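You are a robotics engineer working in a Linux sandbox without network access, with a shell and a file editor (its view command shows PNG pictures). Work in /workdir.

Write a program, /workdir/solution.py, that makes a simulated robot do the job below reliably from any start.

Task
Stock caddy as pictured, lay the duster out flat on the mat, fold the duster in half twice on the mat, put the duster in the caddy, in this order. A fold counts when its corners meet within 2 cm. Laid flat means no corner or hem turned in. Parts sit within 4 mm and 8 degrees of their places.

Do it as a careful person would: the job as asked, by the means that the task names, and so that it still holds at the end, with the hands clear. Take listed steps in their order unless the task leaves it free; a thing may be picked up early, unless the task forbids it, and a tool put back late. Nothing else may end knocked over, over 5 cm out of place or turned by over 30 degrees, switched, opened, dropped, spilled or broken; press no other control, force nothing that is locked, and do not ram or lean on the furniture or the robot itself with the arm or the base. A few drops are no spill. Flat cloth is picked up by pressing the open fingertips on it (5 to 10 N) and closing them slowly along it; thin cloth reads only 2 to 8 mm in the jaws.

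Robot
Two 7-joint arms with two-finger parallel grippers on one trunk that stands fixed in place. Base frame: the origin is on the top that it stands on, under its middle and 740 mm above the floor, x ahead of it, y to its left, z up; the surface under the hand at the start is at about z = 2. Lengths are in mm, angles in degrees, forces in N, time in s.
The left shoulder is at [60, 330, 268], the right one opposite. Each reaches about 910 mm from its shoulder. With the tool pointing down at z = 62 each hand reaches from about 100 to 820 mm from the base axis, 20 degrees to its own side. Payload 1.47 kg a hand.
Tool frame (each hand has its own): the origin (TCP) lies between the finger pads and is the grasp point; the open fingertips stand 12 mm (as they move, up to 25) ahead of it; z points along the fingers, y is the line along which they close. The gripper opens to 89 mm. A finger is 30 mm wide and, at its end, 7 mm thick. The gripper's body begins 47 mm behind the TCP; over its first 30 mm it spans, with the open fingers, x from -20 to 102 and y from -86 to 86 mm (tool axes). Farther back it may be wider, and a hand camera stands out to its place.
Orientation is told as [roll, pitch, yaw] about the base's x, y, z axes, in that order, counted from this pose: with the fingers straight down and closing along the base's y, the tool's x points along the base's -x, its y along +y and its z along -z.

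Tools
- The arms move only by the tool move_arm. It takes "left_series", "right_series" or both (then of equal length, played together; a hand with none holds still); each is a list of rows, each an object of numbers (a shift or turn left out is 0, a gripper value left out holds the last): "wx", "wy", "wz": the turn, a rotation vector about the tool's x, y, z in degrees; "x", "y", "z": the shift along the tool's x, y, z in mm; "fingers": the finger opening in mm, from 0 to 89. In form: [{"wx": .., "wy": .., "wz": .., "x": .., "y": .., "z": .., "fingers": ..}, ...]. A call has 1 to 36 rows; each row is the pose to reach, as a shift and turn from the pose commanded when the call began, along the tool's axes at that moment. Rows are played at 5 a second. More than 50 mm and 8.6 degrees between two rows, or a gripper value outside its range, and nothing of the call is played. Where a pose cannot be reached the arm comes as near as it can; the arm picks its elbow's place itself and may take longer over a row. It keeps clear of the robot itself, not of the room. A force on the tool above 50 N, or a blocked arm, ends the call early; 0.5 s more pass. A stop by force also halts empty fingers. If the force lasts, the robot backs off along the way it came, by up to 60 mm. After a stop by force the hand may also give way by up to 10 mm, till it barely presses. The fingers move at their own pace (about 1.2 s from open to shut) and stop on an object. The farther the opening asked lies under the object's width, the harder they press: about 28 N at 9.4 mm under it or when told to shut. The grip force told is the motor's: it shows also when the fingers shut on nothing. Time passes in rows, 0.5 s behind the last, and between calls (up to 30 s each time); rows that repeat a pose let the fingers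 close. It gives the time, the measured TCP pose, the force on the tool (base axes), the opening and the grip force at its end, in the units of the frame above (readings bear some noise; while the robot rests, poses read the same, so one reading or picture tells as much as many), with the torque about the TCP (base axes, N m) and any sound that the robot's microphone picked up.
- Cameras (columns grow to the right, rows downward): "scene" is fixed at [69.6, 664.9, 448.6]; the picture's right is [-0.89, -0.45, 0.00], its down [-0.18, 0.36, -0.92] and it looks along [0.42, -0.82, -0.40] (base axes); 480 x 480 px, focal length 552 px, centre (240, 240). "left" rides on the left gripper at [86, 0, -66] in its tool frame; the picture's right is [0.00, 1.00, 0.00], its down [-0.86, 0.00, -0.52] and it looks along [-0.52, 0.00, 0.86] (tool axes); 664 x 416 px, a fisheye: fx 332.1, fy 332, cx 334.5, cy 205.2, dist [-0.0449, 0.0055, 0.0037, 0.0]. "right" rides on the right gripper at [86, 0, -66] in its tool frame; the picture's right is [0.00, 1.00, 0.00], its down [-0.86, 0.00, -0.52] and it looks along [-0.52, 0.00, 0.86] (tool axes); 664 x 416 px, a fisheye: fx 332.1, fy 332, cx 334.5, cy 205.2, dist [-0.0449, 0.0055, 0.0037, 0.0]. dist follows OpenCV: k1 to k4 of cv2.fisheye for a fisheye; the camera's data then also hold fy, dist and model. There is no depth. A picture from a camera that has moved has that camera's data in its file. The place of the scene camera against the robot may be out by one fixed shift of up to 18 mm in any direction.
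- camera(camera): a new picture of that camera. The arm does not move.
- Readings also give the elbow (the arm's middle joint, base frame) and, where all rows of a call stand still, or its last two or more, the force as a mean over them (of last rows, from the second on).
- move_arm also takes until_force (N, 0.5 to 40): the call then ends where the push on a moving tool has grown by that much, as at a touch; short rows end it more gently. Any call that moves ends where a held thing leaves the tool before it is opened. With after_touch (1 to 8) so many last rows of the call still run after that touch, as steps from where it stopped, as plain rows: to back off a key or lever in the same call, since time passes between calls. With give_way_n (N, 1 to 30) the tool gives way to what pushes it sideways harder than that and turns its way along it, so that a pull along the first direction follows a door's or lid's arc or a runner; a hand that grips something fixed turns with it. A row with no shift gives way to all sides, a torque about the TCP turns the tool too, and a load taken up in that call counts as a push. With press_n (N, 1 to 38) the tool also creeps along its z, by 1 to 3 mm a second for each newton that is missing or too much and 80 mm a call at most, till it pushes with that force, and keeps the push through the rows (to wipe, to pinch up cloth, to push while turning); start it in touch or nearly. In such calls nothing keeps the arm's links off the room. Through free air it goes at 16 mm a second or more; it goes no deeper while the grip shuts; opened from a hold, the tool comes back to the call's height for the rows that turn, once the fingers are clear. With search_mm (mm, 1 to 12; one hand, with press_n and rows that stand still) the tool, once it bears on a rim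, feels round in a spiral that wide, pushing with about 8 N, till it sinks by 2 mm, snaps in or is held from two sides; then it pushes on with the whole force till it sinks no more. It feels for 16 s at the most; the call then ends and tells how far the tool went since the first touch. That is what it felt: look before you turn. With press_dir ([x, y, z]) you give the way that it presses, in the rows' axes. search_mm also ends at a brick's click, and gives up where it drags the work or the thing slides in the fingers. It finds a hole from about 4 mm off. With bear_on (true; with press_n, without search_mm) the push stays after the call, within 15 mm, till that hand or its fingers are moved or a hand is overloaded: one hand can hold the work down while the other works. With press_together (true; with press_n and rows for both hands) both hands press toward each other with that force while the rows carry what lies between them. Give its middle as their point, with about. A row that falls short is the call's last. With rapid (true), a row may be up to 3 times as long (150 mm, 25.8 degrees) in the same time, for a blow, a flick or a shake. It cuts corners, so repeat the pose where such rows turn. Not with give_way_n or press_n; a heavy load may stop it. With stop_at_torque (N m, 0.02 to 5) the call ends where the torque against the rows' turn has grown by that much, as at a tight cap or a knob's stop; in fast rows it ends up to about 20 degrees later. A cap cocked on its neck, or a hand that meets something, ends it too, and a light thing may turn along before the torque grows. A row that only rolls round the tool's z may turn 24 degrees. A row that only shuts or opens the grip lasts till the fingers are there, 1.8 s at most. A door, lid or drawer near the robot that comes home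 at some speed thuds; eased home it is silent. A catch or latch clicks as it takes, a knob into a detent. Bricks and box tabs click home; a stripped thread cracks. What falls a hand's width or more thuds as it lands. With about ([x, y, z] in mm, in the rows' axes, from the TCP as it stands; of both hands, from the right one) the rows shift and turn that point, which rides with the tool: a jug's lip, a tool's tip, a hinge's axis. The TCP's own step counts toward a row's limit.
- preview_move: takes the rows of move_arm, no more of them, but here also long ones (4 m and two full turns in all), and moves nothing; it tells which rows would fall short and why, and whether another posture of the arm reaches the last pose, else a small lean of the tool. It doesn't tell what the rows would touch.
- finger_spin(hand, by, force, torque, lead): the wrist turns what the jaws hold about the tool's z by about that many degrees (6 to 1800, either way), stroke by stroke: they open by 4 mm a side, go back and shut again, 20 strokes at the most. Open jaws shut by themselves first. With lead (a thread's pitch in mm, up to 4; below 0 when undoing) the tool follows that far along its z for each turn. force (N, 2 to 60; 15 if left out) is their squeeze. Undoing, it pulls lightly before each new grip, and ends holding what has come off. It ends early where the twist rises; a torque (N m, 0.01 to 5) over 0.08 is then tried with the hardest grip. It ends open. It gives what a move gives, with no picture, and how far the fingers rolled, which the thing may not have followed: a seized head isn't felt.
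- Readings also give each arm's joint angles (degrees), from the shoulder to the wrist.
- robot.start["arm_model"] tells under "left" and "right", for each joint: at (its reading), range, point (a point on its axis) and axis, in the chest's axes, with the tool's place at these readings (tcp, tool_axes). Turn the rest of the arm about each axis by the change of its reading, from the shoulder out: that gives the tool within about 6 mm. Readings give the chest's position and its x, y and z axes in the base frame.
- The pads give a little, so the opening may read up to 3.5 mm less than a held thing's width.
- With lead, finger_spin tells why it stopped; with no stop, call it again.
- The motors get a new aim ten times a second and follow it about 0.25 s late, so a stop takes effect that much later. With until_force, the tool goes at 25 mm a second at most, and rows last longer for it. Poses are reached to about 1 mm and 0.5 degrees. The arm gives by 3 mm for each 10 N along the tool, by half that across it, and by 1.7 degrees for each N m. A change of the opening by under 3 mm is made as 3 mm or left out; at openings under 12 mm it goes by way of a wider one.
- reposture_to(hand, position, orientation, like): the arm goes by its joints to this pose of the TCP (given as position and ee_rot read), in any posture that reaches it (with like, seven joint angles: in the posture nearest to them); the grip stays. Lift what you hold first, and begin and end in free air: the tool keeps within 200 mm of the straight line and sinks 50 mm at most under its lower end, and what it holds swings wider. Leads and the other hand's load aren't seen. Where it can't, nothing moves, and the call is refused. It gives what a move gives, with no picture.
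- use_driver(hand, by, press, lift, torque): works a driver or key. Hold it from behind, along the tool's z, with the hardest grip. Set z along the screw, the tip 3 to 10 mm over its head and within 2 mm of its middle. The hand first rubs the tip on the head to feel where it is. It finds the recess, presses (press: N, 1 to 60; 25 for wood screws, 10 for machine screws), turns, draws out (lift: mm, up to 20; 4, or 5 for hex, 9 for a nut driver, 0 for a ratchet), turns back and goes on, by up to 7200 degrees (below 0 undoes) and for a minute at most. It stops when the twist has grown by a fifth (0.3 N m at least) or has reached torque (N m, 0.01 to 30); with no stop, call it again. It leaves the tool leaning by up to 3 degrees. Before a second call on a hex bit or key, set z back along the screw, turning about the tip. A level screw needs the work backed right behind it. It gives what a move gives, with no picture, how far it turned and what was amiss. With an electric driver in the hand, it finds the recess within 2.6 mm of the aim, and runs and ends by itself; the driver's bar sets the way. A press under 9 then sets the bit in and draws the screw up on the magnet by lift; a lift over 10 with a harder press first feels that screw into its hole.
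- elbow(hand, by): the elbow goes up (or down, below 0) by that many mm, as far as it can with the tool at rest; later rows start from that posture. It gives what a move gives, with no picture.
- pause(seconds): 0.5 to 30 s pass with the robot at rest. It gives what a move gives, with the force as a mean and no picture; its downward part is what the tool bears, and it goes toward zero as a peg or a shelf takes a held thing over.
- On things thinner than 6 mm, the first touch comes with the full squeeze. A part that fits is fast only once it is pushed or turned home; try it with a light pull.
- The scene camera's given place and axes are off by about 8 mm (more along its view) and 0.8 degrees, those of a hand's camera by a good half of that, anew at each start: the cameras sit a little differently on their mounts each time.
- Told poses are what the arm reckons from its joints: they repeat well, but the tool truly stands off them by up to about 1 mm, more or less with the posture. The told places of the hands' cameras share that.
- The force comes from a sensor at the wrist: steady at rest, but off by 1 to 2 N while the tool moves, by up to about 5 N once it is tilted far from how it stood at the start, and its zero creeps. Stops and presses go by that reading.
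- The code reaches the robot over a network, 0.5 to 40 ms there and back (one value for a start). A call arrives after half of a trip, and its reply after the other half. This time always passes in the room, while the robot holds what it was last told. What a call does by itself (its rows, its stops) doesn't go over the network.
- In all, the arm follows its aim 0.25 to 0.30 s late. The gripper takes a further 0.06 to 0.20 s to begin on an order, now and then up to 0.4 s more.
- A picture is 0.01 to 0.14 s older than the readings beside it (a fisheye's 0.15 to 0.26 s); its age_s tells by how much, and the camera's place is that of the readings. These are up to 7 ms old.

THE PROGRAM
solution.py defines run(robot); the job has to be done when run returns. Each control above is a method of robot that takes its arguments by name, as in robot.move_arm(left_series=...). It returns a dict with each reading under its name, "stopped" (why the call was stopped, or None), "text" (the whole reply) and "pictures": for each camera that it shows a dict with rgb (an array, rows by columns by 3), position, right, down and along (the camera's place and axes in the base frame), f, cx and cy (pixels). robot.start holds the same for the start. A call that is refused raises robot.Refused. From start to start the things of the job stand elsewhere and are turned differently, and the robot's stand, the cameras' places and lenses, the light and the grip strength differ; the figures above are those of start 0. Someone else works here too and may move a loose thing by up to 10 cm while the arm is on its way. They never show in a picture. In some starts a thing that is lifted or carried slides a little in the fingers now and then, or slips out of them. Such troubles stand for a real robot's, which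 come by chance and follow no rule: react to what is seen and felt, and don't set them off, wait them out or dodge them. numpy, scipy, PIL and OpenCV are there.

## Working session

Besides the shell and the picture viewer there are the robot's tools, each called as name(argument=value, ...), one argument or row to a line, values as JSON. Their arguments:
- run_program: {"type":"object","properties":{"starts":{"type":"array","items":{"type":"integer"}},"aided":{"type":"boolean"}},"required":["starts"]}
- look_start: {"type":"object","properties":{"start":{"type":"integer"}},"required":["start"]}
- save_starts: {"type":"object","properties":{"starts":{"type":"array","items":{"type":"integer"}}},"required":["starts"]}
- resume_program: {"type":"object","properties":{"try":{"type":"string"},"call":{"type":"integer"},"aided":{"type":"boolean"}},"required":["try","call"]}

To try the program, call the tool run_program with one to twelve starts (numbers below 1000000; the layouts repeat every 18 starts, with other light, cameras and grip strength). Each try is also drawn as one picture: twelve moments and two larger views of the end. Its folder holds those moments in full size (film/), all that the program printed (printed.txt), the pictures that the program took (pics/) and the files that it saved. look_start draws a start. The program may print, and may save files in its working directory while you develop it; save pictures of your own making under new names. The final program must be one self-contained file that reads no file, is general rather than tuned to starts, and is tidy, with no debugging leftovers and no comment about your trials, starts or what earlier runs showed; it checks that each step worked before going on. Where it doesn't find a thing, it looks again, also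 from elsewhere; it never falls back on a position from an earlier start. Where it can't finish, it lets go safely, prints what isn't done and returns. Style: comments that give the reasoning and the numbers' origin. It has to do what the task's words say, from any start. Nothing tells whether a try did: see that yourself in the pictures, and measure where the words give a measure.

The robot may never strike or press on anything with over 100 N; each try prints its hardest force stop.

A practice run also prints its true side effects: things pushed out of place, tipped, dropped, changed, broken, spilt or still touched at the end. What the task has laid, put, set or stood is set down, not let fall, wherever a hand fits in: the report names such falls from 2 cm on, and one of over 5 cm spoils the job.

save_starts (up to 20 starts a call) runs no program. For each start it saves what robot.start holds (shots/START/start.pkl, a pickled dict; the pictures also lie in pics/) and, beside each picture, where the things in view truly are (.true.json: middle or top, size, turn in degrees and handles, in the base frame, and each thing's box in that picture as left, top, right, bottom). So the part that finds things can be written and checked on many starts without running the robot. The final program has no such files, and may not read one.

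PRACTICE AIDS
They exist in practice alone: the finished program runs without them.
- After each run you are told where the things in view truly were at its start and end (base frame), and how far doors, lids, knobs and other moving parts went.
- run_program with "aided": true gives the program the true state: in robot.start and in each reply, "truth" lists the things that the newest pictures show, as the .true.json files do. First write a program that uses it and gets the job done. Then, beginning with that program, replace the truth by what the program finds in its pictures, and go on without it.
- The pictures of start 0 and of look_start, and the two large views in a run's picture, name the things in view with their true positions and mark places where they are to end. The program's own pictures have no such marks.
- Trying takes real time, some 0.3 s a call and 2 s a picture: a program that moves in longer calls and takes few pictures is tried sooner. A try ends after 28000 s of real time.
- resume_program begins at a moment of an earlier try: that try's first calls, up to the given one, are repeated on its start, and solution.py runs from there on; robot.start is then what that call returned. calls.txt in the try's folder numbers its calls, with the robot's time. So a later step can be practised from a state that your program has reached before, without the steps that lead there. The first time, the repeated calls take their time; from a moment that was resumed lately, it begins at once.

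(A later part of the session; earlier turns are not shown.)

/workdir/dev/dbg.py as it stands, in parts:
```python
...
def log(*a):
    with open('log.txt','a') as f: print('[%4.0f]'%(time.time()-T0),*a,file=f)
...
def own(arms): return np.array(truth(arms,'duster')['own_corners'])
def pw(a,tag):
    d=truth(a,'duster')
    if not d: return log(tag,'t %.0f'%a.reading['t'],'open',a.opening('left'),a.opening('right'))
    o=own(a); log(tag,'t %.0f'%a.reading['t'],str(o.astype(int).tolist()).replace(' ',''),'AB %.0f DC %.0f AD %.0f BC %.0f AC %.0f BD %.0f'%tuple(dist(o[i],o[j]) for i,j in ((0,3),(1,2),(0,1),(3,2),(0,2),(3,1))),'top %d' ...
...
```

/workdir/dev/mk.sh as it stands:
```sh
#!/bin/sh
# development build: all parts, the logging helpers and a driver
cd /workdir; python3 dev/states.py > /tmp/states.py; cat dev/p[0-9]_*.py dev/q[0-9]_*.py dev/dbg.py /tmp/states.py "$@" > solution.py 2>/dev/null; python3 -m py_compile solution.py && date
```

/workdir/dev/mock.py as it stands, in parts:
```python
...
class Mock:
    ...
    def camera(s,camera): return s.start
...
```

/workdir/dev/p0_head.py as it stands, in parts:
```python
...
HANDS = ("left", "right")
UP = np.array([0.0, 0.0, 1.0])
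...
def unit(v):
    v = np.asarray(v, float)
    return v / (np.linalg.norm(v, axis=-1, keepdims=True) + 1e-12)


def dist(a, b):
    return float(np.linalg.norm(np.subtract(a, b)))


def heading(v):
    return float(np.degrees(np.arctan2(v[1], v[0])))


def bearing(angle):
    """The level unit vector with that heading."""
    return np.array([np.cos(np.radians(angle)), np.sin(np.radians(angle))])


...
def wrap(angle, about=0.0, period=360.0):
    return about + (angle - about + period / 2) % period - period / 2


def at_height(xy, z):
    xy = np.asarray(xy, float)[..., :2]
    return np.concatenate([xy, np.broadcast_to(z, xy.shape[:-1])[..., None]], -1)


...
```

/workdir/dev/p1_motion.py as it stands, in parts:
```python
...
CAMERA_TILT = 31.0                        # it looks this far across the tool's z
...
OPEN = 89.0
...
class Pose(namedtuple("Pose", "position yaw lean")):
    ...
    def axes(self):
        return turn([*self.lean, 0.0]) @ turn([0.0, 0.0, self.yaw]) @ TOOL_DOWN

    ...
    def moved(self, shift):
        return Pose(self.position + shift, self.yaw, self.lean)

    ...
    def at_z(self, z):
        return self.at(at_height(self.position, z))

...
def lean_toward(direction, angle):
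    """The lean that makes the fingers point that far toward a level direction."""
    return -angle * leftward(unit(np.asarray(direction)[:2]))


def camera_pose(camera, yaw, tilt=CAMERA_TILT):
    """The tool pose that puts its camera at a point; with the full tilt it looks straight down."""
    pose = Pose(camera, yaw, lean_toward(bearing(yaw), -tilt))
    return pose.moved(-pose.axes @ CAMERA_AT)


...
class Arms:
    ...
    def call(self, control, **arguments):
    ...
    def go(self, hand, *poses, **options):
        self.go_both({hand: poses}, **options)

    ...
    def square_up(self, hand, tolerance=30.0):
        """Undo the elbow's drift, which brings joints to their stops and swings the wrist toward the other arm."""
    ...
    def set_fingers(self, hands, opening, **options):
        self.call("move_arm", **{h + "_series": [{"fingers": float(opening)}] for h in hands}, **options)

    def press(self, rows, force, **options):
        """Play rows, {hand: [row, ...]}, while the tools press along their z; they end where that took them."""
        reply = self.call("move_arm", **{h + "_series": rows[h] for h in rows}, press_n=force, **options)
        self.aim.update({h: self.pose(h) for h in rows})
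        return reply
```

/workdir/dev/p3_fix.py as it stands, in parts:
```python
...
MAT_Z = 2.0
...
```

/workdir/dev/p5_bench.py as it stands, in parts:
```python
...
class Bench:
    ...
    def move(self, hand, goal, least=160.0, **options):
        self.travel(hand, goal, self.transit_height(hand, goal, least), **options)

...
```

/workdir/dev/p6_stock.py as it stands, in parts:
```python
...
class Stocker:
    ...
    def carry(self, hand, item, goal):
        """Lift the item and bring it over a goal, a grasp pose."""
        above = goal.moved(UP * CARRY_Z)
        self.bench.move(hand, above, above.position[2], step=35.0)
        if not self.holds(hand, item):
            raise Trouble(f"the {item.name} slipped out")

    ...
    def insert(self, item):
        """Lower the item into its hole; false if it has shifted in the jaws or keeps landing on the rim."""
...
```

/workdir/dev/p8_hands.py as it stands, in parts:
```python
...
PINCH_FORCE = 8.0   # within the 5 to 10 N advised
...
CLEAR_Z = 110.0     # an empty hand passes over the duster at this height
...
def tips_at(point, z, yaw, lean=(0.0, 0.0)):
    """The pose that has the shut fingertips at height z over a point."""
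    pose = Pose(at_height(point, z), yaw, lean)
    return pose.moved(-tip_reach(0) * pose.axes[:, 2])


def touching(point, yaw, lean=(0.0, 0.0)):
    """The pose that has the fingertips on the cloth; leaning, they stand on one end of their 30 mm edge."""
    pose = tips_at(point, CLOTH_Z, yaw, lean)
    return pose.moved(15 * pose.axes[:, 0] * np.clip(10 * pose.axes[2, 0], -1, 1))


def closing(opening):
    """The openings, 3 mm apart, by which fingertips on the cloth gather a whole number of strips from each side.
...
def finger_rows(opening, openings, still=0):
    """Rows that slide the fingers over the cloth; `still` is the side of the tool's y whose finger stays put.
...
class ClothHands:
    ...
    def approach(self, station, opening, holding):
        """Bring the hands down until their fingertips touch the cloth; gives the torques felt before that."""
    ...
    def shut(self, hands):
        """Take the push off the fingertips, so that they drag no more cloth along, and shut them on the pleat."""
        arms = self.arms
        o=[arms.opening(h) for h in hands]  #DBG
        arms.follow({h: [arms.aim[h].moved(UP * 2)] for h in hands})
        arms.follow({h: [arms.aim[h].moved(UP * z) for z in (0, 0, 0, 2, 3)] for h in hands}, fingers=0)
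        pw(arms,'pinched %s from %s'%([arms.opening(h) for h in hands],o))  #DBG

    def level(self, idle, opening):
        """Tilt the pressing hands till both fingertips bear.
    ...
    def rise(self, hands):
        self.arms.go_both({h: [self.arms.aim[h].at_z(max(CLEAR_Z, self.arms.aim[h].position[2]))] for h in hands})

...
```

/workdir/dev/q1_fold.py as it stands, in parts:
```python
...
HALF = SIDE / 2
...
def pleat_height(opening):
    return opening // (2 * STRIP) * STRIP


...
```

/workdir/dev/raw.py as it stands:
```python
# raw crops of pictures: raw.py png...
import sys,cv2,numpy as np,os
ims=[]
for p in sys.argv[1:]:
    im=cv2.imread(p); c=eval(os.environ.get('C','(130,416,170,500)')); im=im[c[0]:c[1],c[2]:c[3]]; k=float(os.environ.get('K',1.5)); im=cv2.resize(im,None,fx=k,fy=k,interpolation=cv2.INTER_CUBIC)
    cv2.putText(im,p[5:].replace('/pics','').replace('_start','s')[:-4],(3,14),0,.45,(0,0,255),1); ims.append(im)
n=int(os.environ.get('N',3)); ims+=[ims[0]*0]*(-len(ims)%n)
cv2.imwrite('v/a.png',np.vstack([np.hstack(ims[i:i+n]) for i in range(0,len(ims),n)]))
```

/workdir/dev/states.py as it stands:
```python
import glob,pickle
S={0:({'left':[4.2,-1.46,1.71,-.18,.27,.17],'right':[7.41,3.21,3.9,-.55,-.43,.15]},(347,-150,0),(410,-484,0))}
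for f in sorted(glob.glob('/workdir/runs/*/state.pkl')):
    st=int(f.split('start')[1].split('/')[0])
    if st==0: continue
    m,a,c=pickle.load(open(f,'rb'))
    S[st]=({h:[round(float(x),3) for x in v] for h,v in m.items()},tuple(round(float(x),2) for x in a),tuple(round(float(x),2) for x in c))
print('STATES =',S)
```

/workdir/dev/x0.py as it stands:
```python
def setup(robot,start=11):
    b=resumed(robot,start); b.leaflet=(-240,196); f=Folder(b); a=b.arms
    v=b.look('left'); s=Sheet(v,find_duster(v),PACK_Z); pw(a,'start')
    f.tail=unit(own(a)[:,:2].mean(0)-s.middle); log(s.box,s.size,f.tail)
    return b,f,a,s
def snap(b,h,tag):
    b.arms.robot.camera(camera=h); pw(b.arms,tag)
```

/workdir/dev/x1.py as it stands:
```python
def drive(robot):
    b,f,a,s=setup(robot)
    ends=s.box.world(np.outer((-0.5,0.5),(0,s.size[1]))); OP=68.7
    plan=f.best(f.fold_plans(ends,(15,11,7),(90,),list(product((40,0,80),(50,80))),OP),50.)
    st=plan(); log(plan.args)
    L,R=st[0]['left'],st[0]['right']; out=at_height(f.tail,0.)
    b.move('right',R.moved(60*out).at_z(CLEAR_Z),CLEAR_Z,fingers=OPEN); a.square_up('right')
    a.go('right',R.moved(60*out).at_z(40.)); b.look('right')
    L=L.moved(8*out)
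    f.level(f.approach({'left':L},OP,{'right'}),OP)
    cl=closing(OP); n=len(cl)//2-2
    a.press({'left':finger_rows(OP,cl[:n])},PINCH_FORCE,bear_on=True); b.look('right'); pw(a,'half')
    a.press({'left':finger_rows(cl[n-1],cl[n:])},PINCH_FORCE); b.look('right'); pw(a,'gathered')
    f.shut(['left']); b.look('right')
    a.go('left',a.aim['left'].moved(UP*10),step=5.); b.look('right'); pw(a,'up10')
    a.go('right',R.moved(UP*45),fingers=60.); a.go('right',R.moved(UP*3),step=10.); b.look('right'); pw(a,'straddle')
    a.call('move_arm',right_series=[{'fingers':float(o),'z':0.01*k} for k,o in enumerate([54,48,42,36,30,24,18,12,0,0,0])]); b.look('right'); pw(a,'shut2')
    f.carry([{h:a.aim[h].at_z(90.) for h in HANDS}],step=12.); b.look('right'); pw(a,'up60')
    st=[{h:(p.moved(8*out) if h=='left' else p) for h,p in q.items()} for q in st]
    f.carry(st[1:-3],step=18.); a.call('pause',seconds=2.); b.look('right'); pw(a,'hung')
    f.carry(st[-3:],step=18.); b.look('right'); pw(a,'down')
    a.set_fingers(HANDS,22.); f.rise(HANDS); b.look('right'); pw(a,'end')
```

```bash
cd /workdir; sed -i "s|^    b.move('right',R.moved(60\*out).at_z(CLEAR_Z)|    b.move('left',L.at_z(CLEAR_Z),CLEAR_Z,fingers=OP); b.move('right',R.moved(60*out).at_z(CLEAR_Z)|" dev/x1.py; sh dev/mk.sh dev/x0.py dev/x1.py
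```

```text
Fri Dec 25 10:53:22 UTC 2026
```

resume_program(
  try="062_start11",
  call=297,
  aided=true,
)

```text
start 11: the program ran to its end; ended at 666 s after 47 calls; force stops 0; side effects: none; picture: runs/063_start11/film.png
truly, at the start (base frame, mm): screen spray middle [361.0, 156.0, 58.0], turned 170.0 degrees; swab tube middle [501.0, 218.0, 45.0], turned -132.0 degrees; air blower middle [475.0, 103.0, 54.0], turned -172.0 degrees; keyboard brush middle [462.0, 329.0, 48.0], turned 70.0 degrees; putty pot middle [610.0, 136.0, 30.0], turned -42.0 degrees; duster middle [212.0, 166.0, 19.0], its own corners [[318.0, 201.0, 17.0], [274.0, 137.0, 19.0], [102.0, 106.0, 1.0], [194.0, 235.0, 1.0]], 24% lying open; mat top [347.0, -150.0, 2.0], turned -90.0 degrees; caddy top [288.0, -475.0, 4.0], turned -90.0 degrees; leaflet middle [637.0, -175.0, 133.0], turned -89.0 degrees; red t-shirt middle [348.0, 587.0, 30.0], its own corners (two of the hem, then the upper outer ends) [[313.0, 598.0, 2.0], [323.0, 656.0, 2.0], [304.0, 619.0, 23.0], [383.0, 587.0, 2.0]], the middle of its top edge [381.0, 651.0, 2.0], 21% lying open
truly, at the end (base frame, mm): screen spray middle [415.0, -386.0, 62.0], turned 140.0 degrees; swab tube middle [415.0, -428.0, 49.0], turned -161.0 degrees; air blower middle [414.0, -478.0, 58.0], turned 158.0 degrees; keyboard brush middle [415.0, -526.0, 52.0], turned 41.0 degrees; putty pot middle [414.0, -568.0, 34.0], turned -95.0 degrees; duster middle [384.0, -99.0, 8.0], its own corners [[320.0, -170.0, 11.0], [321.0, -165.0, 9.0], [296.0, -143.0, 2.0], [334.0, -164.0, 7.0]], 28% lying open; mat top [347.0, -150.0, 2.0], turned -90.0 degrees; caddy top [288.0, -475.0, 4.0], turned -90.0 degrees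; leaflet middle [637.0, -175.0, 133.0], turned -89.0 degrees; caddy middle [317.0, -475.0, 15.0], turned -90.0 degrees
```

```bash
cd /workdir; cat runs/063_start11/log.txt | cut -c1-220; ls runs/063_start11/pics | grep png; C='(60,416,130,540)' K=1.0 N=4 python3 dev/raw.py $(ls runs/063_start11/pics/*right.png | tail -12)
```

```text
[1113] clock 11:12:54
[1116] start t 577 [[202,-138,7],[211,-137,7],[485,-134,6],[476,-137,4]] AB 274 DC 274 AD 9 BC 10 AC 283 BD 265 top 18 0.5 open 88.9 21.6
[1116] Frame(x=343.32977294921875, y=-71.72628021240234, angle=-0.1917724609375) [274.96 134.18] [ 0. -1.]
[1118] (7, {'left': 180.0, 'right': 0.0}, 90, 1, (40, 50), 20.0, 0)
[1132] squared from [-20. -28.  48. 156.  29.  46.  95.] in 1.7 t=590.2 right [342.7, -192.0, 110.0] [0.0, -0.1, 89.7] F [0.8, 0.6, -0.1] open 88.9 0.0 q [24, -19, 1, 157, 1, 41, 115] 
[1151]   level l0.2
[1165] half t 605 [[204,-128,7],[212,-130,6],[483,-127,6],[474,-130,4]] AB 270 DC 271 AD 8 BC 10 AC 279 BD 262 top 18 0.48 open 42.8 88.9
[1185] gathered t 610 [[211,-117,6],[218,-119,6],[480,-116,6],[469,-119,4]] AB 258 DC 262 AD 7 BC 12 AC 269 BD 251 top 29 0.44 open 13.0 88.9
[1210] pinched [4.0] from [13.0] t 618 [[212,-117,5],[219,-120,6],[479,-115,6],[468,-117,4]] AB 256 DC 260 AD 8 BC 11 AC 267 BD 249 top 32 0.44 open 4.0 88.9
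[1223] up10 t 621 [[214,-117,5],[221,-120,6],[479,-115,6],[468,-117,4]] AB 254 DC 258 AD 8 BC 11 AC 265 BD 247 top 40 0.44 open 4.0 88.9
[1239] straddle t 624 [[214,-117,5],[221,-120,6],[479,-115,6],[468,-117,4]] AB 254 DC 258 AD 8 BC 11 AC 265 BD 247 top 40 0.44 open 4.0 60.1
[1341] shut2 t 650 [[231,-134,5],[233,-131,4],[478,-115,6],[455,-128,2]] AB 224 DC 246 AD 4 BC 27 AC 248 BD 222 top 41 0.42 open 4.0 3.6
[1359] up60 t 652 [[261,-140,5],[264,-137,4],[452,-116,6],[427,-129,2]] AB 166 DC 189 AD 4 BC 28 AC 193 BD 163 top 93 0.32 open 4.0 3.6
[1401] hung t 659 [[256,-170,32],[268,-158,28],[298,-138,2],[285,-159,32]] AB 31 DC 44 AD 17 BC 39 AC 61 BD 17 top 164 0.09 open 4.0 3.6
[1426] down t 663 [[320,-170,10],[322,-166,8],[296,-143,2],[334,-164,7]] AB 16 DC 35 AD 5 BC 44 AC 37 BD 12 top 36 0.25 open 4.0 4.0
[1440] end t 666 [[320,-170,11],[321,-165,9],[296,-143,2],[334,-164,7]] AB 16 DC 34 AD 5 BC 44 AC 37 BD 13 top 26 0.28 open 22.0 22.0
345_left.png
352_right.png
360_right.png
363_right.png
368_right.png
371_right.png
375_right.png
378_right.png
382_right.png
386_right.png
389_right.png
393_right.png
```

View /workdir/v/a.png

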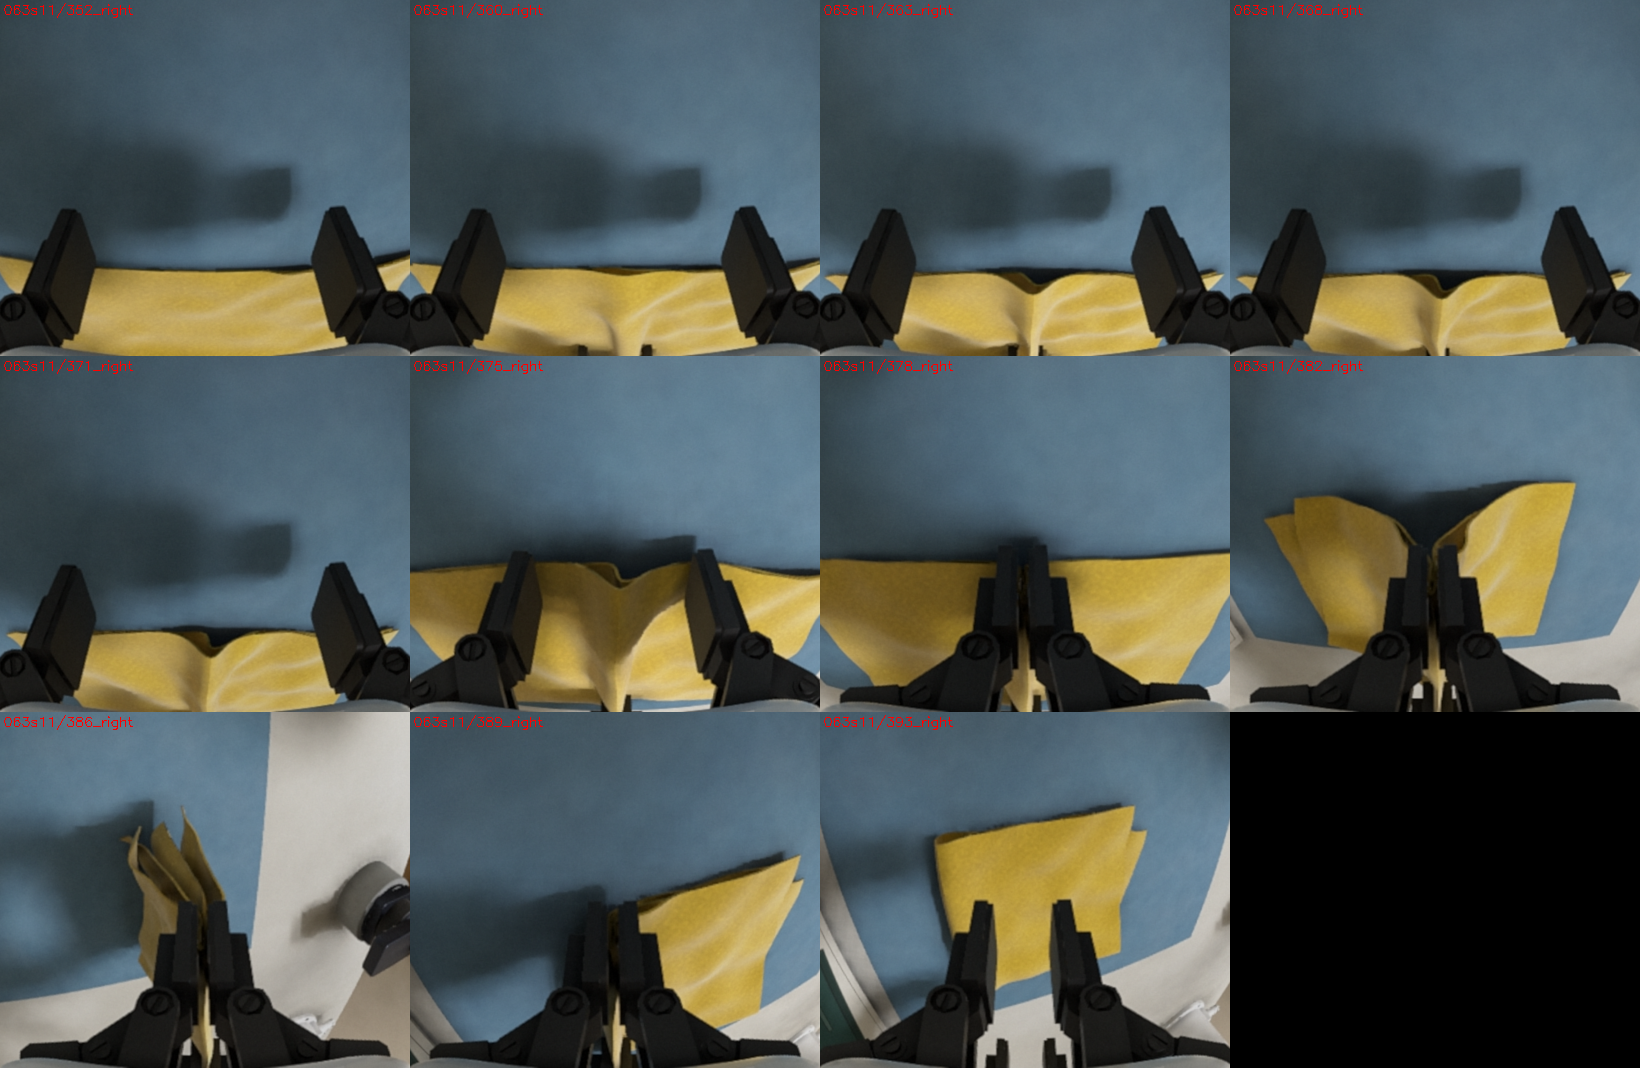

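```bash
cd /workdir; for r in runs/062_start* runs/059_start*; do grep -a -B3 -A4 "FOLD (\(18\|30\|42\)" $r/log.txt | grep -a -E "LOOK 0.9|LOOK 1.0|hung3" | sed -E 's/^\[ *[0-9]+\] //; s/\[\[.*\]\]//' | cut -c1-90 | sed "s|^|${r#runs/} |"; done | head -70
```

```text
062_start1 LOOK 0.98 t 894  AB 275 DC 269 AD 271 BC 266 AC 388 BD 376 top 13 0.99 open 88.8 0.0
062_start1 hung3 t 938  AB 27 DC 12 AD 266 BC 266 AC 273 BD 259 top 163 0.1 open 2.7 2.7
062_start11 LOOK 0.96 t 513  AB 273 DC 270 AD 274 BC 271 AC 389 BD 380 top 9 0.98 open 88.9 0.0
062_start11 hung3 t 561  AB 269 DC 274 AD 10 BC 15 AC 283 BD 260 top 164 0.1 open 2.9 2.9
062_start11 LOOK 0.96 t 1106  AB 266 DC 270 AD 270 BC 276 AC 386 BD 379 top 10 0.98 open 88.9 0.0
062_start11 hung3 t 1152  AB 269 DC 270 AD 21 BC 8 AC 276 BD 263 top 163 0.1 open 2.9 2.9
062_start13 LOOK 0.98 t 1015  AB 275 DC 276 AD 270 BC 272 AC 389 BD 383 top 9 0.99 open 88.8 0.0
062_start13 hung3 t 1059  AB 19 DC 11 AD 266 BC 270 AC 275 BD 262 top 163 0.09 open 2.4 2.4
062_start14 LOOK 0.98 t 578  AB 275 DC 276 AD 271 BC 277 AC 390 BD 386 top 9 0.99 open 88.9 0.0
062_start14 hung3 t 623  AB 276 DC 276 AD 13 BC 13 AC 285 BD 267 top 164 0.09 open 2.7 2.3
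062_start14 LOOK 0.95 t 1004  AB 272 DC 266 AD 273 BC 269 AC 386 BD 378 top 11 0.95 open 88.9 0.0
062_start14 hung3 t 1044  AB 275 DC 272 AD 28 BC 16 AC 276 BD 273 top 163 0.1 open 2.3 2.3
062_start14 LOOK 0.96 t 1437  AB 263 DC 268 AD 267 BC 271 AC 381 BD 375 top 16 0.96 open 88.9 0.0
062_start14 hung3 t 1482  AB 18 DC 24 AD 269 BC 264 AC 277 BD 257 top 164 0.1 open 2.3 2.3
062_start15 LOOK 0.97 t 1256  AB 267 DC 272 AD 270 BC 263 AC 384 BD 374 top 18 0.98 open 88.7 0.0
062_start15 hung3 t 1305  AB 39 DC 10 AD 270 BC 264 AC 268 BD 268 top 165 0.11 open 2.8 2.5
062_start2 LOOK 0.97 t 637  AB 277 DC 270 AD 269 BC 272 AC 387 BD 383 top 10 0.98 open 88.8 0.0
062_start2 hung3 t 684  AB 10 DC 5 AD 267 BC 271 AC 271 BD 267 top 165 0.1 open 2.8 2.8
062_start3 LOOK 0.98 t 750  AB 273 DC 270 AD 275 BC 269 AC 386 BD 384 top 9 0.99 open 88.7 0.0
062_start3 hung3 t 800  AB 272 DC 268 AD 6 BC 4 AC 273 BD 267 top 165 0.09 open 2.5 2.9
062_start4 LOOK 0.97 t 1466  AB 268 DC 270 AD 266 BC 278 AC 387 BD 378 top 14 0.98 open 88.8 88.8
062_start4 hung3 t 1514  AB 265 DC 273 AD 15 BC 8 AC 272 BD 266 top 164 0.11 open 2.7 2.7
062_start5 LOOK 0.98 t 756  AB 277 DC 273 AD 268 BC 274 AC 384 BD 388 top 10 0.99 open 88.9 0.0
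062_start5 hung3 t 803  AB 13 DC 28 AD 246 BC 267 AC 266 BD 246 top 165 0.11 open 2.3 2.3
062_start5 LOOK 0.97 t 1526  AB 271 DC 276 AD 271 BC 276 AC 388 BD 386 top 11 0.99 open 88.9 0.0
062_start5 hung3 t 1575  AB 14 DC 5 AD 271 BC 272 AC 275 BD 268 top 165 0.1 open 2.7 2.7
062_start7 LOOK 0.97 t 829  AB 273 DC 274 AD 267 BC 279 AC 389 BD 382 top 10 0.98 open 88.4 0.0
062_start7 hung3 t 875  AB 267 DC 273 AD 23 BC 25 AC 277 BD 265 top 164 0.11 open 2.8 2.4
062_start7 LOOK 0.97 t 1386  AB 267 DC 276 AD 272 BC 269 AC 386 BD 381 top 10 0.98 open 88.8 0.0
062_start7 hung3 t 1440  AB 266 DC 276 AD 6 BC 19 AC 279 BD 263 top 164 0.11 open 2.4 2.4
062_start8 LOOK 0.98 t 1378  AB 273 DC 276 AD 267 BC 275 AC 390 BD 382 top 10 0.98 open 88.7 0.0
062_start8 hung3 t 1430  AB 272 DC 268 AD 12 BC 18 AC 277 BD 264 top 164 0.09 open 2.7 2.7
059_start1 LOOK 0.98 t 578  AB 277 DC 277 AD 267 BC 275 AC 391 BD 384 top 13 0.99 open 88.8 0.0
059_start10 LOOK 0.97 t 624  AB 273 DC 276 AD 271 BC 273 AC 389 BD 385 top 9 0.98 open 88.8 0.0
059_start10 hung3 t 667  AB 5 DC 16 AD 268 BC 273 AC 270 BD 272 top 164 0.1 open 2.4 2.4
059_start12 LOOK 0.99 t 1189  AB 267 DC 274 AD 275 BC 274 AC 389 BD 381 top 16 0.99 open 88.9 0.0
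059_start12 hung3 t 1228  AB 265 DC 267 AD 8 BC 10 AC 275 BD 257 top 165 0.11 open 2.3 2.3
059_start12 LOOK 0.97 t 2345  AB 268 DC 270 AD 268 BC 273 AC 385 BD 378 top 11 0.99 open 88.9 0.0
059_start12 LOOK 0.96 t 3029  AB 261 DC 276 AD 270 BC 264 AC 384 BD 372 top 22 0.96 open 88.9 0.0
059_start12 LOOK 0.98 t 3563  AB 272 DC 275 AD 269 BC 275 AC 390 BD 382 top 10 0.99 open 88.4 0.0
059_start12 LOOK 0.97 t 4200  AB 265 DC 272 AD 276 BC 273 AC 389 BD 379 top 10 0.99 open 88.4 0.0
059_start2 LOOK 0.97 t 844  AB 269 DC 264 AD 263 BC 274 AC 383 BD 373 top 17 0.98 open 88.8 0.0
059_start3 LOOK 0.99 t 583  AB 276 DC 278 AD 273 BC 273 AC 388 BD 390 top 8 1.0 open 88.7 0.0
059_start3 hung3 t 624  AB 11 DC 6 AD 272 BC 269 AC 269 BD 272 top 163 0.11 open 2.5 2.5
059_start5 LOOK 0.96 t 552  AB 276 DC 274 AD 276 BC 268 AC 389 BD 385 top 10 0.99 open 88.9 0.0
059_start5 hung3 t 588  AB 5 DC 20 AD 269 BC 269 AC 271 BD 268 top 165 0.11 open 2.3 2.3
059_start5 LOOK 0.98 t 1388  AB 272 DC 275 AD 276 BC 276 AC 391 BD 386 top 10 1.0 open 88.9 0.0
059_start5 hung3 t 1436  AB 268 DC 273 AD 11 BC 12 AC 279 BD 262 top 165 0.12 open 2.3 2.7
059_start6 LOOK 0.97 t 595  AB 267 DC 275 AD 270 BC 272 AC 388 BD 379 top 11 0.97 open 88.9 0.0
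059_start7 LOOK 0.97 t 650  AB 274 DC 267 AD 273 BC 275 AC 384 BD 386 top 12 0.99 open 88.4 0.0
059_start7 hung3 t 692  AB 268 DC 261 AD 6 BC 3 AC 266 BD 263 top 165 0.11 open 2.4 2.4
```

```bash
cd /workdir; cat dev/f2.py; python3 dev/f2.py $(ls runs | grep -E "^06[2]_") 2>/dev/null | cut -c1-200 | head -90
```

```text
# the second folds in logs
import sys,re
for r in sys.argv[1:]:
    L=[re.sub(r'^\[ *\d+\] ','',l) for l in open(f'runs/{r}/log.txt',errors='ignore').read().split('\n')]
    for i,l in enumerate(L):
        if l.startswith('FOLD') and ', 90, ' in l[:50]:
            print('==',r[4:],l[5:8],re.sub(r'[ \']','',l[l.find('[{'):l.find('}, {')]))
            j=i-1
            while not L[j].startswith('LOOK'): j-=1
            for m in [L[j]]+L[i+1:]:
                if m.startswith(('LOOK','pinched','hung')):
                    print('  ',m.split(' t ')[0].replace(' ','')[-10:],re.search(r'\[\[.*\]\]',m)[0],m.split('open')[1] if not m.startswith('LOOK') else '')
                    if m.startswith('LOOK') and m is not L[j]: break
== start1 (7, [{l:([341,-108,28],270),r:([341,-231,28],90)
   LOOK0.49 [[205,-237,7],[472,-226,14],[475,-236,20],[210,-233,18]] 
   14.1,12.8] [[230,-235,6],[444,-226,14],[447,-236,20],[240,-232,17]]  4.0 4.0
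   hung3 [[269,-230,17],[294,-225,37],[299,-238,34],[255,-236,41]]  4.0 4.0
   LOOK0.25 [[308,-229,8],[337,-222,4],[331,-239,2],[325,-232,21]] 
== start11 (7, [{l:([343,-12,28],270),r:([343,-132,28],90)
   LOOK0.48 [[202,-138,7],[211,-137,7],[485,-134,6],[476,-137,4]] 
   12.2,12.2] [[233,-138,5],[241,-139,5],[456,-135,6],[442,-138,3]]  4.0 8.6
   hung3 [[263,-165,29],[271,-122,3],[291,-132,3],[276,-159,42]]  4.0 3.6
   LOOK0.27 [[326,-171,3],[298,-130,10],[304,-140,2],[356,-168,5]] 
== start11 (7, [{l:([342,-10,27],269),r:([342,-132,28],89)
   LOOK0.48 [[481,-134,2],[473,-136,3],[203,-137,3],[207,-136,3]] 
   12.2,13.0] [[458,-132,2],[447,-132,4],[233,-136,4],[234,-136,3]]  4.3 4.0
   hung3 [[281,-155,14],[285,-158,30],[261,-167,32],[265,-164,26]]  4.3 4.0
   LOOK0.25 [[313,-159,2],[336,-167,8],[320,-167,8],[318,-166,7]] 
== start13 (7, [{l:([342,-108,28],270),r:([342,-231,28],90)
   LOOK0.49 [[480,-237,2],[211,-236,3],[204,-238,2],[476,-234,11]] 
   13.1,14.4] [[458,-233,2],[237,-236,2],[235,-239,4],[450,-232,12]]  3.5 4.5
   hung3 [[285,-229,18],[263,-229,26],[266,-237,32],[293,-231,31]]  3.5 4.5
   LOOK0.25 [[342,-228,2],[328,-236,15],[326,-239,16],[346,-231,2]] 
== start14 (7, [{l:([342,-10,28],270),r:([343,-130,28],90)
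   LOOK0.49 [[487,-135,3],[479,-137,4],[202,-136,12],[210,-139,8]] 
   12.5,13.3] [[483,-128,3],[465,-135,2],[219,-134,15],[216,-135,8]]  2.0 2.7
   hung3 [[351,-25,4],[276,-152,28],[262,-164,30],[248,-51,4]]  2.0 2.7
   LOOK0.33 [[354,-26,2],[326,-151,4],[321,-170,10],[280,11,2]] 
== start14 (7, [{l:([344,-10,28],270),r:([345,-131,28],90)
   LOOK0.48 [[207,-138,3],[209,-140,10],[482,-136,5],[482,-137,3]] 
   12.5,12.9] [[215,-134,3],[225,-136,15],[467,-131,3],[479,-127,3]]  2.3 2.3
   hung3 [[297,-120,2],[255,-162,32],[290,-164,27],[318,-19,2]]  2.3 2.3
   LOOK0.33 [[283,-110,2],[321,-160,4],[329,-167,4],[325,-5,2]] 
== start15 (7, [{l:([344,-9,28],269),r:([342,-130,28],89)
   LOOK0.48 [[207,-133,2],[480,-139,2],[477,-138,14],[213,-125,22]] 
   13.6,13.6] [[217,-130,2],[474,-134,2],[463,-140,12],[228,-124,23]]  3.7 2.8
   hung3 [[313,-106,2],[324,-111,2],[303,-167,33],[252,-156,38]]  3.7 2.8
   LOOK0.27 [[301,-96,2],[323,-103,2],[332,-166,2],[327,-153,17]] 
== start2 (11 [{l:([290,-64,28],270),r:([290,-178,28],90)
   LOOK0.49 [[427,-190,8],[158,-188,5],[153,-187,4],[426,-188,4]] 
   12.4,12.8] [[414,-190,8],[173,-189,6],[168,-188,4],[414,-188,3]]  4.4 2.8
   hung3 [[243,-221,29],[214,-217,34],[215,-217,26],[239,-207,22]]  4.4 2.8
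   LOOK0.25 [[278,-220,2],[272,-219,9],[267,-219,8],[264,-208,4]] 
== start3 (7, [{l:([294,-40,28],269),r:([293,-161,28],89)
   LOOK0.49 [[154,-169,3],[158,-167,2],[432,-164,6],[428,-168,9]] 
   13.1,13.7] [[184,-168,4],[185,-166,2],[410,-159,7],[403,-165,9]]  4.4 4.4
   hung3 [[217,-216,31],[217,-211,25],[245,-178,5],[247,-211,27]]  4.4 4.4
   LOOK0.26 [[270,-218,4],[270,-217,2],[250,-189,2],[277,-213,2]] 
== start4 (7, [{l:([341,-108,27],269),r:([340,-231,28],89)
   LOOK0.49 [[481,-232,9],[470,-230,24],[201,-237,6],[207,-235,2]] 
   13.5,11.6] [[473,-227,9],[453,-228,24],[218,-236,6],[215,-232,2]]  1.9 2.7
   hung3 [[317,-188,4],[314,-227,34],[261,-237,31],[293,-162,2]]  1.9 2.7
   LOOK0.28 [[323,-190,2],[347,-221,2],[325,-233,2],[289,-139,10]] 
== start5 (7, [{l:([345,-107,28],270),r:([345,-228,28],90)
   LOOK0.48 [[210,-235,6],[460,-221,22],[475,-233,13],[208,-237,8]] 
   31.2,31.5] [[217,-233,6],[454,-217,19],[465,-230,9],[222,-236,6]]  4.2 2.7
   hung3 [[293,-183,2],[301,-174,7],[276,-228,31],[273,-231,29]]  3.4 2.7
   LOOK0.29 [[290,-166,3],[321,-149,2],[347,-229,18],[321,-230,16]] 
== start5 (7, [{l:([345,-108,28],270),r:([346,-229,28],90)
   LOOK0.48 [[211,-236,5],[482,-236,5],[485,-237,6],[210,-238,8]] 
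== start7 (7, [{l:([343,-6,28],269),r:([342,-128,28],89)
   LOOK0.48 [[481,-134,9],[480,-133,2],[207,-106,2],[210,-134,2]] 
   13.2,14.8] [[454,-134,8],[453,-132,2],[234,-104,2],[237,-131,2]]  3.6 7.6
   hung3 [[300,-159,26],[278,-157,25],[284,-130,16],[273,-163,33]]  3.6 4.8
   LOOK0.26 [[326,-161,2],[323,-157,7],[310,-134,3],[320,-160,14]] 
== start8 (11 [{l:([308,-94,28],269),r:([308,-207,28],89)
   LOOK0.48 [[170,-219,4],[196,-214,2],[449,-211,3],[441,-220,7]] 
```

```bash
cd /workdir; cat >> dev/x0.py <<'EOF'
def see(b,tag,cams=('right',)):
    b.arms.call('pause',seconds=0.5)
    for c in cams: b.arms.reading.update(b.arms.robot.camera(camera=c))
    pw(b.arms,tag)
def spread(a,tag='SPREAD'):
    o=own(a); log(tag,'%.0f'%max(dist(p,q) for p in o for q in o),'xy %.0f'%max(dist(p[:2],q[:2]) for p in o for q in o))
def watch(b,target,way=60,d=300,z=170):
    "left camera looks at target from the side"
    eye=at_height(np.add(target[:2],d*bearing(way)),z); tilt=np.degrees(np.arctan2(d,z-target[2]))
    b.move('left',camera_pose(eye,way+180,CAMERA_TILT-tilt+20),200.,fingers=OPEN)
EOF
cat > dev/x2.py <<'EOF'
FROM_SPINE,OP=45,68.7
def drive(robot):
    b,f,a,s=setup(robot)
    watch(b,(340,-80,70),110,330,260)
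    p=s.middle+(FROM_SPINE-s.size[1]/2)*f.tail; yaw=90+s.box.angle; g=touching(p,yaw); fw=bearing(s.box.angle)
    f.level(f.approach({'right':g},OP,{'left'}),OP)
    a.press({'right':finger_rows(OP,closing(OP))},PINCH_FORCE); see(b,'gathered')
    f.shut(['right'])
    hang=HALF-pleat_height(OP); end=p+(75)*fw; back=lean_toward(-fw,20)
    f.carry([{'right':tips_at(p,70,yaw)}],step=18.); see(b,'up70',HANDS)
    f.carry([{'right':tips_at(end-(hang+60)*fw,hang+35,yaw,back)}],step=18.); a.call('pause',seconds=1.); see(b,'hung',HANDS)
    f.carry([{'right':tips_at(end-g_*fw,MAT_Z+z,yaw,back)} for g_,z in ((hang+35,hang-3),(hang/2+35,hang/2+10))],step=18.); see(b,'half',HANDS)
    f.carry([{'right':tips_at(end-g_*fw,MAT_Z+z,yaw,back)} for g_,z in ((45,24),(0,9))],step=18.); see(b,'down',HANDS)
    a.set_fingers(['right'],22.); f.rise(['right']); see(b,'end',HANDS); spread(a)
EOF
sh dev/mk.sh dev/x0.py dev/x2.py; python3 - <<'EOF'
import sys; sys.path.insert(0,'/workdir')
import numpy as np, solution as S
eye=S.at_height(np.add((340,-80),330*S.bearing(110)),260); tilt=np.degrees(np.arctan2(330,190)); p=S.camera_pose(eye,290,31-tilt+20); print(p, p.axes@[-.52,0,.86], S.unit(np.array([340,-80,70])-eye))
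EOF
```

```text
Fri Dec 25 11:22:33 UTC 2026
Pose(position=array([259.74, 140.52, 208.38]), yaw=290.0, lean=array([-8.52, -3.1 ])) [ 0.22 -0.61 -0.77] [ 0.3  -0.81 -0.5 ]
```

```bash
cd /workdir; sed -i 's/CAMERA_TILT-tilt+20/CAMERA_TILT-tilt+0/' dev/x0.py; sh dev/mk.sh dev/x0.py dev/x2.py
```

```text
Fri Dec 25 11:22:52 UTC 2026
```

resume_program(
  try="062_start11",
  call=297,
  aided=true,
)

```text
start 11: the program ran to its end; ended at 621 s after 36 calls; force stops 0; side effects: none; picture: runs/064_start11/film.png
truly, at the start (base frame, mm): screen spray middle [361.0, 156.0, 58.0], turned 170.0 degrees; swab tube middle [501.0, 218.0, 45.0], turned -132.0 degrees; air blower middle [475.0, 103.0, 54.0], turned -172.0 degrees; keyboard brush middle [462.0, 329.0, 48.0], turned 70.0 degrees; putty pot middle [610.0, 136.0, 30.0], turned -42.0 degrees; duster middle [212.0, 166.0, 19.0], its own corners [[318.0, 201.0, 17.0], [274.0, 137.0, 19.0], [102.0, 106.0, 1.0], [194.0, 235.0, 1.0]], 24% lying open; mat top [347.0, -150.0, 2.0], turned -90.0 degrees; caddy top [288.0, -475.0, 4.0], turned -90.0 degrees; leaflet middle [637.0, -175.0, 133.0], turned -89.0 degrees; red t-shirt middle [348.0, 587.0, 30.0], its own corners (two of the hem, then the upper outer ends) [[313.0, 598.0, 2.0], [323.0, 656.0, 2.0], [304.0, 619.0, 23.0], [383.0, 587.0, 2.0]], the middle of its top edge [381.0, 651.0, 2.0], 21% lying open
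truly, at the end (base frame, mm): screen spray middle [415.0, -386.0, 62.0], turned 140.0 degrees; swab tube middle [415.0, -428.0, 49.0], turned -161.0 degrees; air blower middle [414.0, -478.0, 58.0], turned 158.0 degrees; keyboard brush middle [415.0, -526.0, 52.0], turned 41.0 degrees; putty pot middle [414.0, -568.0, 34.0], turned -95.0 degrees; duster middle [374.0, -65.0, 16.0], its own corners [[302.0, -122.0, 3.0], [307.0, -120.0, 2.0], [296.0, -101.0, 2.0], [349.0, -111.0, 4.0]], 24% lying open; mat top [347.0, -150.0, 2.0], turned -90.0 degrees; caddy top [288.0, -475.0, 4.0], turned -90.0 degrees; leaflet middle [637.0, -175.0, 133.0], turned -89.0 degrees; caddy middle [317.0, -475.0, 15.0], turned -90.0 degrees
```

```bash
cd /workdir; cat > dev/xs.sh <<'EOF'
#!/bin/sh
# show the latest experiment
cd /workdir; r=$(ls -d runs/*_start* | sort | tail -1); echo $r; grep -av "squared" $r/log.txt | sed -E 's/^\[ *[0-9]+\] //' | cut -c1-170
python3 - $r <<'PY'
import sys,glob,cv2,numpy as np,os
r=sys.argv[1]; rows=[]
for cam,c in (('right',(90,416,150,520)),('left',(70,396,150,520))):
    ps=sorted(glob.glob(r+'/pics/*_%s.png'%cam),key=lambda p:int(os.path.basename(p).split('_')[0]))[-int(os.environ.get('M',5)):]
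    ims=[]
    for p in ps:
        im=cv2.imread(p)[c[0]:c[1],c[2]:c[3]]; im=cv2.resize(im,None,fx=.85,fy=.85,interpolation=cv2.INTER_AREA); cv2.putText(im,os.path.basename(p)[:-4],(3,14),0,.45,(0,0,255),1); ims.append(im)
    if ims:
        ims+=[ims[0]*0]*(-len(ims)%5); rows+=[np.hstack(ims[i:i+5]) for i in range(0,len(ims),5)]
cv2.imwrite('v/a.png',np.vstack(rows))
PY
EOF
sh dev/xs.sh
```

```text
runs/064_start11
clock 11:23:14
start t 577 [[202,-138,7],[211,-137,7],[485,-134,6],[476,-137,4]] AB 274 DC 274 AD 9 BC 10 AC 283 BD 265 top 18 0.5 open 88.9 21.6
Frame(x=343.39410400390625, y=-72.09092712402344, angle=-0.0696258544921875) [274.97 134.07] [ 0. -1.]
  level r-0.3
gathered t 600 [[226,-128,7],[232,-129,6],[473,-127,6],[457,-128,4]] AB 231 DC 241 AD 6 BC 16 AC 247 BD 225 top 31 0.42 open 88.9 13.0
pinched [3.2] from [13.0] t 604 [[228,-128,5],[234,-130,5],[476,-124,6],[460,-126,4]] AB 232 DC 242 AD 6 BC 16 AC 248 BD 226 top 32 0.42 open 88.9 3.2
up70 t 606 [[263,-131,4],[269,-132,2],[447,-123,6],[426,-126,5]] AB 163 DC 178 AD 6 BC 21 AC 184 BD 157 top 97 0.31 open 88.9 3.2
hung t 611 [[239,-124,29],[251,-112,26],[278,-92,3],[276,-107,28]] AB 41 DC 41 AD 17 BC 29 AC 57 BD 26 top 169 0.11 open 88.9 3.2
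half t 614 [[244,-125,2],[246,-126,2],[273,-94,8],[286,-105,11]] AB 47 DC 42 AD 2 BC 17 AC 43 BD 46 top 91 0.2 open 88.9 3.2
down t 617 [[303,-118,3],[307,-118,2],[296,-99,2],[348,-111,3]] AB 46 DC 22 AD 4 BC 53 AC 20 BD 42 top 36 0.22 open 88.9 3.2
end t 621 [[302,-122,3],[307,-120,2],[296,-101,2],[349,-111,4]] AB 48 DC 22 AD 5 BC 54 AC 22 BD 43 top 33 0.24 open 88.9 22.0
SPREAD 54 xy 54
```

View /workdir/v/a.png

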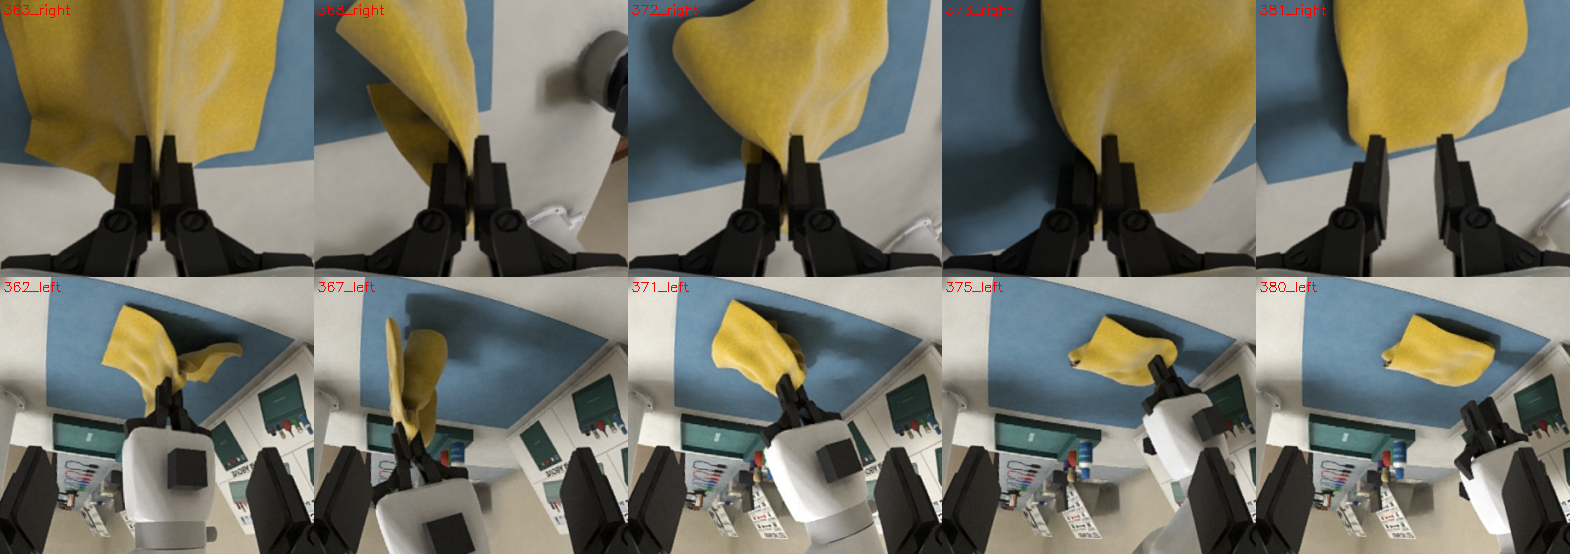

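```bash
cd /workdir; cat > dev/x3.py <<'EOF'
OP=68.7
def drive(robot):
    b,f,a,s=setup(robot)
    t=f.tail=bearing(wrap(s.box.angle,heading(f.tail),90.)); fw=bearing(s.box.angle); out=at_height(t,0.)
    p=s.middle+(14-s.size[1]/2)*t; L=touching(p,270+s.box.angle); yr=90+s.box.angle
    b.move('left',L.at_z(CLEAR_Z),CLEAR_Z,fingers=OP)
    eye=tips_at(p+190*t,45,yr,lean_toward(-t,15))
    b.move('right',eye,CLEAR_Z,fingers=OPEN); a.square_up('right')
    f.level(f.approach({'left':L},OP,{'right'}),OP)
    a.press({'left':finger_rows(OP,closing(OP))},PINCH_FORCE); f.shut(['left'])
    for z in (45,65,85): f.carry([{'left':tips_at(p,z,L.yaw)}],step=12.); see(b,'up%d'%z)
    th=15; R=tips_at(p+98*t,85-26+6,yr,lean_toward(-t,th))
    a.go('right',R.moved(45*out+UP*25),R,fingers=70.,step=15.); see(b,'straddle')
    a.set_fingers(['right'],0.); a.call('pause',seconds=.5); see(b,'shut2')
    # level the crest
    def both(go,z,lean):
        back=lean_toward(-fw,lean); q=p+go*fw
        return {'left':tips_at(q,z,L.yaw,back+lean_toward(t,th)),'right':tips_at(q+99.5*t,z+6,yr,back)}
    hang=HALF-28; E=85
    f.carry([both(E-hang-55,hang+35,20)],step=18.); a.call('pause',seconds=1.); see(b,'hung')
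    f.carry([both(E-g,MAT_Z+z,20) for g,z in ((hang+35,hang-3),(45,24),(0,9))],step=18.); see(b,'down')
    a.set_fingers(HANDS,22.); f.rise(HANDS); see(b,'end'); spread(a)
EOF
sh dev/mk.sh dev/x0.py dev/x3.py
```

```text
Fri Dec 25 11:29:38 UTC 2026
```

resume_program(
  try="062_start11",
  call=297,
  aided=true,
)

```text
start 11: the program ran to its end; ended at 634 s after 40 calls; force stops 0; side effects: none; picture: runs/065_start11/film.png
truly, at the start (base frame, mm): screen spray middle [361.0, 156.0, 58.0], turned 170.0 degrees; swab tube middle [501.0, 218.0, 45.0], turned -132.0 degrees; air blower middle [475.0, 103.0, 54.0], turned -172.0 degrees; keyboard brush middle [462.0, 329.0, 48.0], turned 70.0 degrees; putty pot middle [610.0, 136.0, 30.0], turned -42.0 degrees; duster middle [212.0, 166.0, 19.0], its own corners [[318.0, 201.0, 17.0], [274.0, 137.0, 19.0], [102.0, 106.0, 1.0], [194.0, 235.0, 1.0]], 24% lying open; mat top [347.0, -150.0, 2.0], turned -90.0 degrees; caddy top [288.0, -475.0, 4.0], turned -90.0 degrees; leaflet middle [637.0, -175.0, 133.0], turned -89.0 degrees; red t-shirt middle [348.0, 587.0, 30.0], its own corners (two of the hem, then the upper outer ends) [[313.0, 598.0, 2.0], [323.0, 656.0, 2.0], [304.0, 619.0, 23.0], [383.0, 587.0, 2.0]], the middle of its top edge [381.0, 651.0, 2.0], 21% lying open
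truly, at the end (base frame, mm): screen spray middle [415.0, -386.0, 62.0], turned 140.0 degrees; swab tube middle [415.0, -428.0, 49.0], turned -161.0 degrees; air blower middle [414.0, -478.0, 58.0], turned 158.0 degrees; keyboard brush middle [415.0, -526.0, 52.0], turned 41.0 degrees; putty pot middle [414.0, -568.0, 34.0], turned -95.0 degrees; duster middle [386.0, -72.0, 7.0], its own corners [[327.0, -147.0, 8.0], [334.0, -149.0, 7.0], [296.0, -118.0, 2.0], [334.0, -135.0, 3.0]], 28% lying open; mat top [347.0, -150.0, 2.0], turned -90.0 degrees; caddy top [288.0, -475.0, 4.0], turned -90.0 degrees; leaflet middle [637.0, -175.0, 133.0], turned -89.0 degrees; caddy middle [317.0, -475.0, 15.0], turned -90.0 degrees
```

```bash
cd /workdir; M=8 sh dev/xs.sh
```

```text
runs/065_start11
clock 11:30:01
start t 577 [[202,-138,7],[211,-137,7],[485,-134,6],[476,-137,4]] AB 274 DC 274 AD 9 BC 10 AC 283 BD 265 top 18 0.5 open 88.9 21.6
Frame(x=343.39410400390625, y=-72.09092712402344, angle=-0.0696258544921875) [274.97 134.07] [ 0. -1.]
  level l0.2
pinched [3.6] from [12.2] t 608 [[213,-115,5],[220,-119,6],[478,-114,6],[468,-117,4]] AB 255 DC 258 AD 8 BC 11 AC 265 BD 248 top 32 0.44 open 3.6 88.9
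up45 t 610 [[226,-115,4],[233,-118,4],[471,-108,6],[460,-112,4]] AB 234 DC 238 AD 8 BC 12 AC 245 BD 227 top 70 0.4 open 3.6 88.9
up65 t 612 [[240,-117,3],[248,-119,2],[461,-106,5],[449,-109,4]] AB 209 DC 213 AD 8 BC 12 AC 221 BD 201 top 90 0.35 open 3.6 88.9
up85 t 614 [[263,-121,4],[271,-122,2],[442,-104,5],[431,-106,4]] AB 169 DC 172 AD 8 BC 11 AC 180 BD 161 top 110 0.29 open 3.6 88.9
straddle t 618 [[263,-121,4],[271,-122,2],[442,-104,5],[431,-106,4]] AB 169 DC 172 AD 8 BC 11 AC 180 BD 161 top 110 0.29 open 3.6 69.8
shut2 t 622 [[267,-124,4],[274,-124,2],[442,-104,5],[431,-107,4]] AB 165 DC 169 AD 7 BC 11 AC 176 BD 158 top 110 0.28 open 3.6 4.0
hung t 627 [[245,-144,48],[253,-142,50],[277,-110,7],[272,-125,37]] AB 35 DC 59 AD 8 BC 34 AC 62 BD 29 top 174 0.09 open 3.6 4.0
down t 631 [[328,-148,8],[335,-149,7],[296,-118,2],[334,-135,3]] AB 15 DC 50 AD 7 BC 42 AC 44 BD 15 top 40 0.25 open 3.6 4.0
end t 634 [[327,-147,8],[334,-149,7],[296,-118,2],[334,-135,3]] AB 15 DC 49 AD 7 BC 42 AC 43 BD 15 top 24 0.28 open 21.6 22.0
SPREAD 49 xy 49
```

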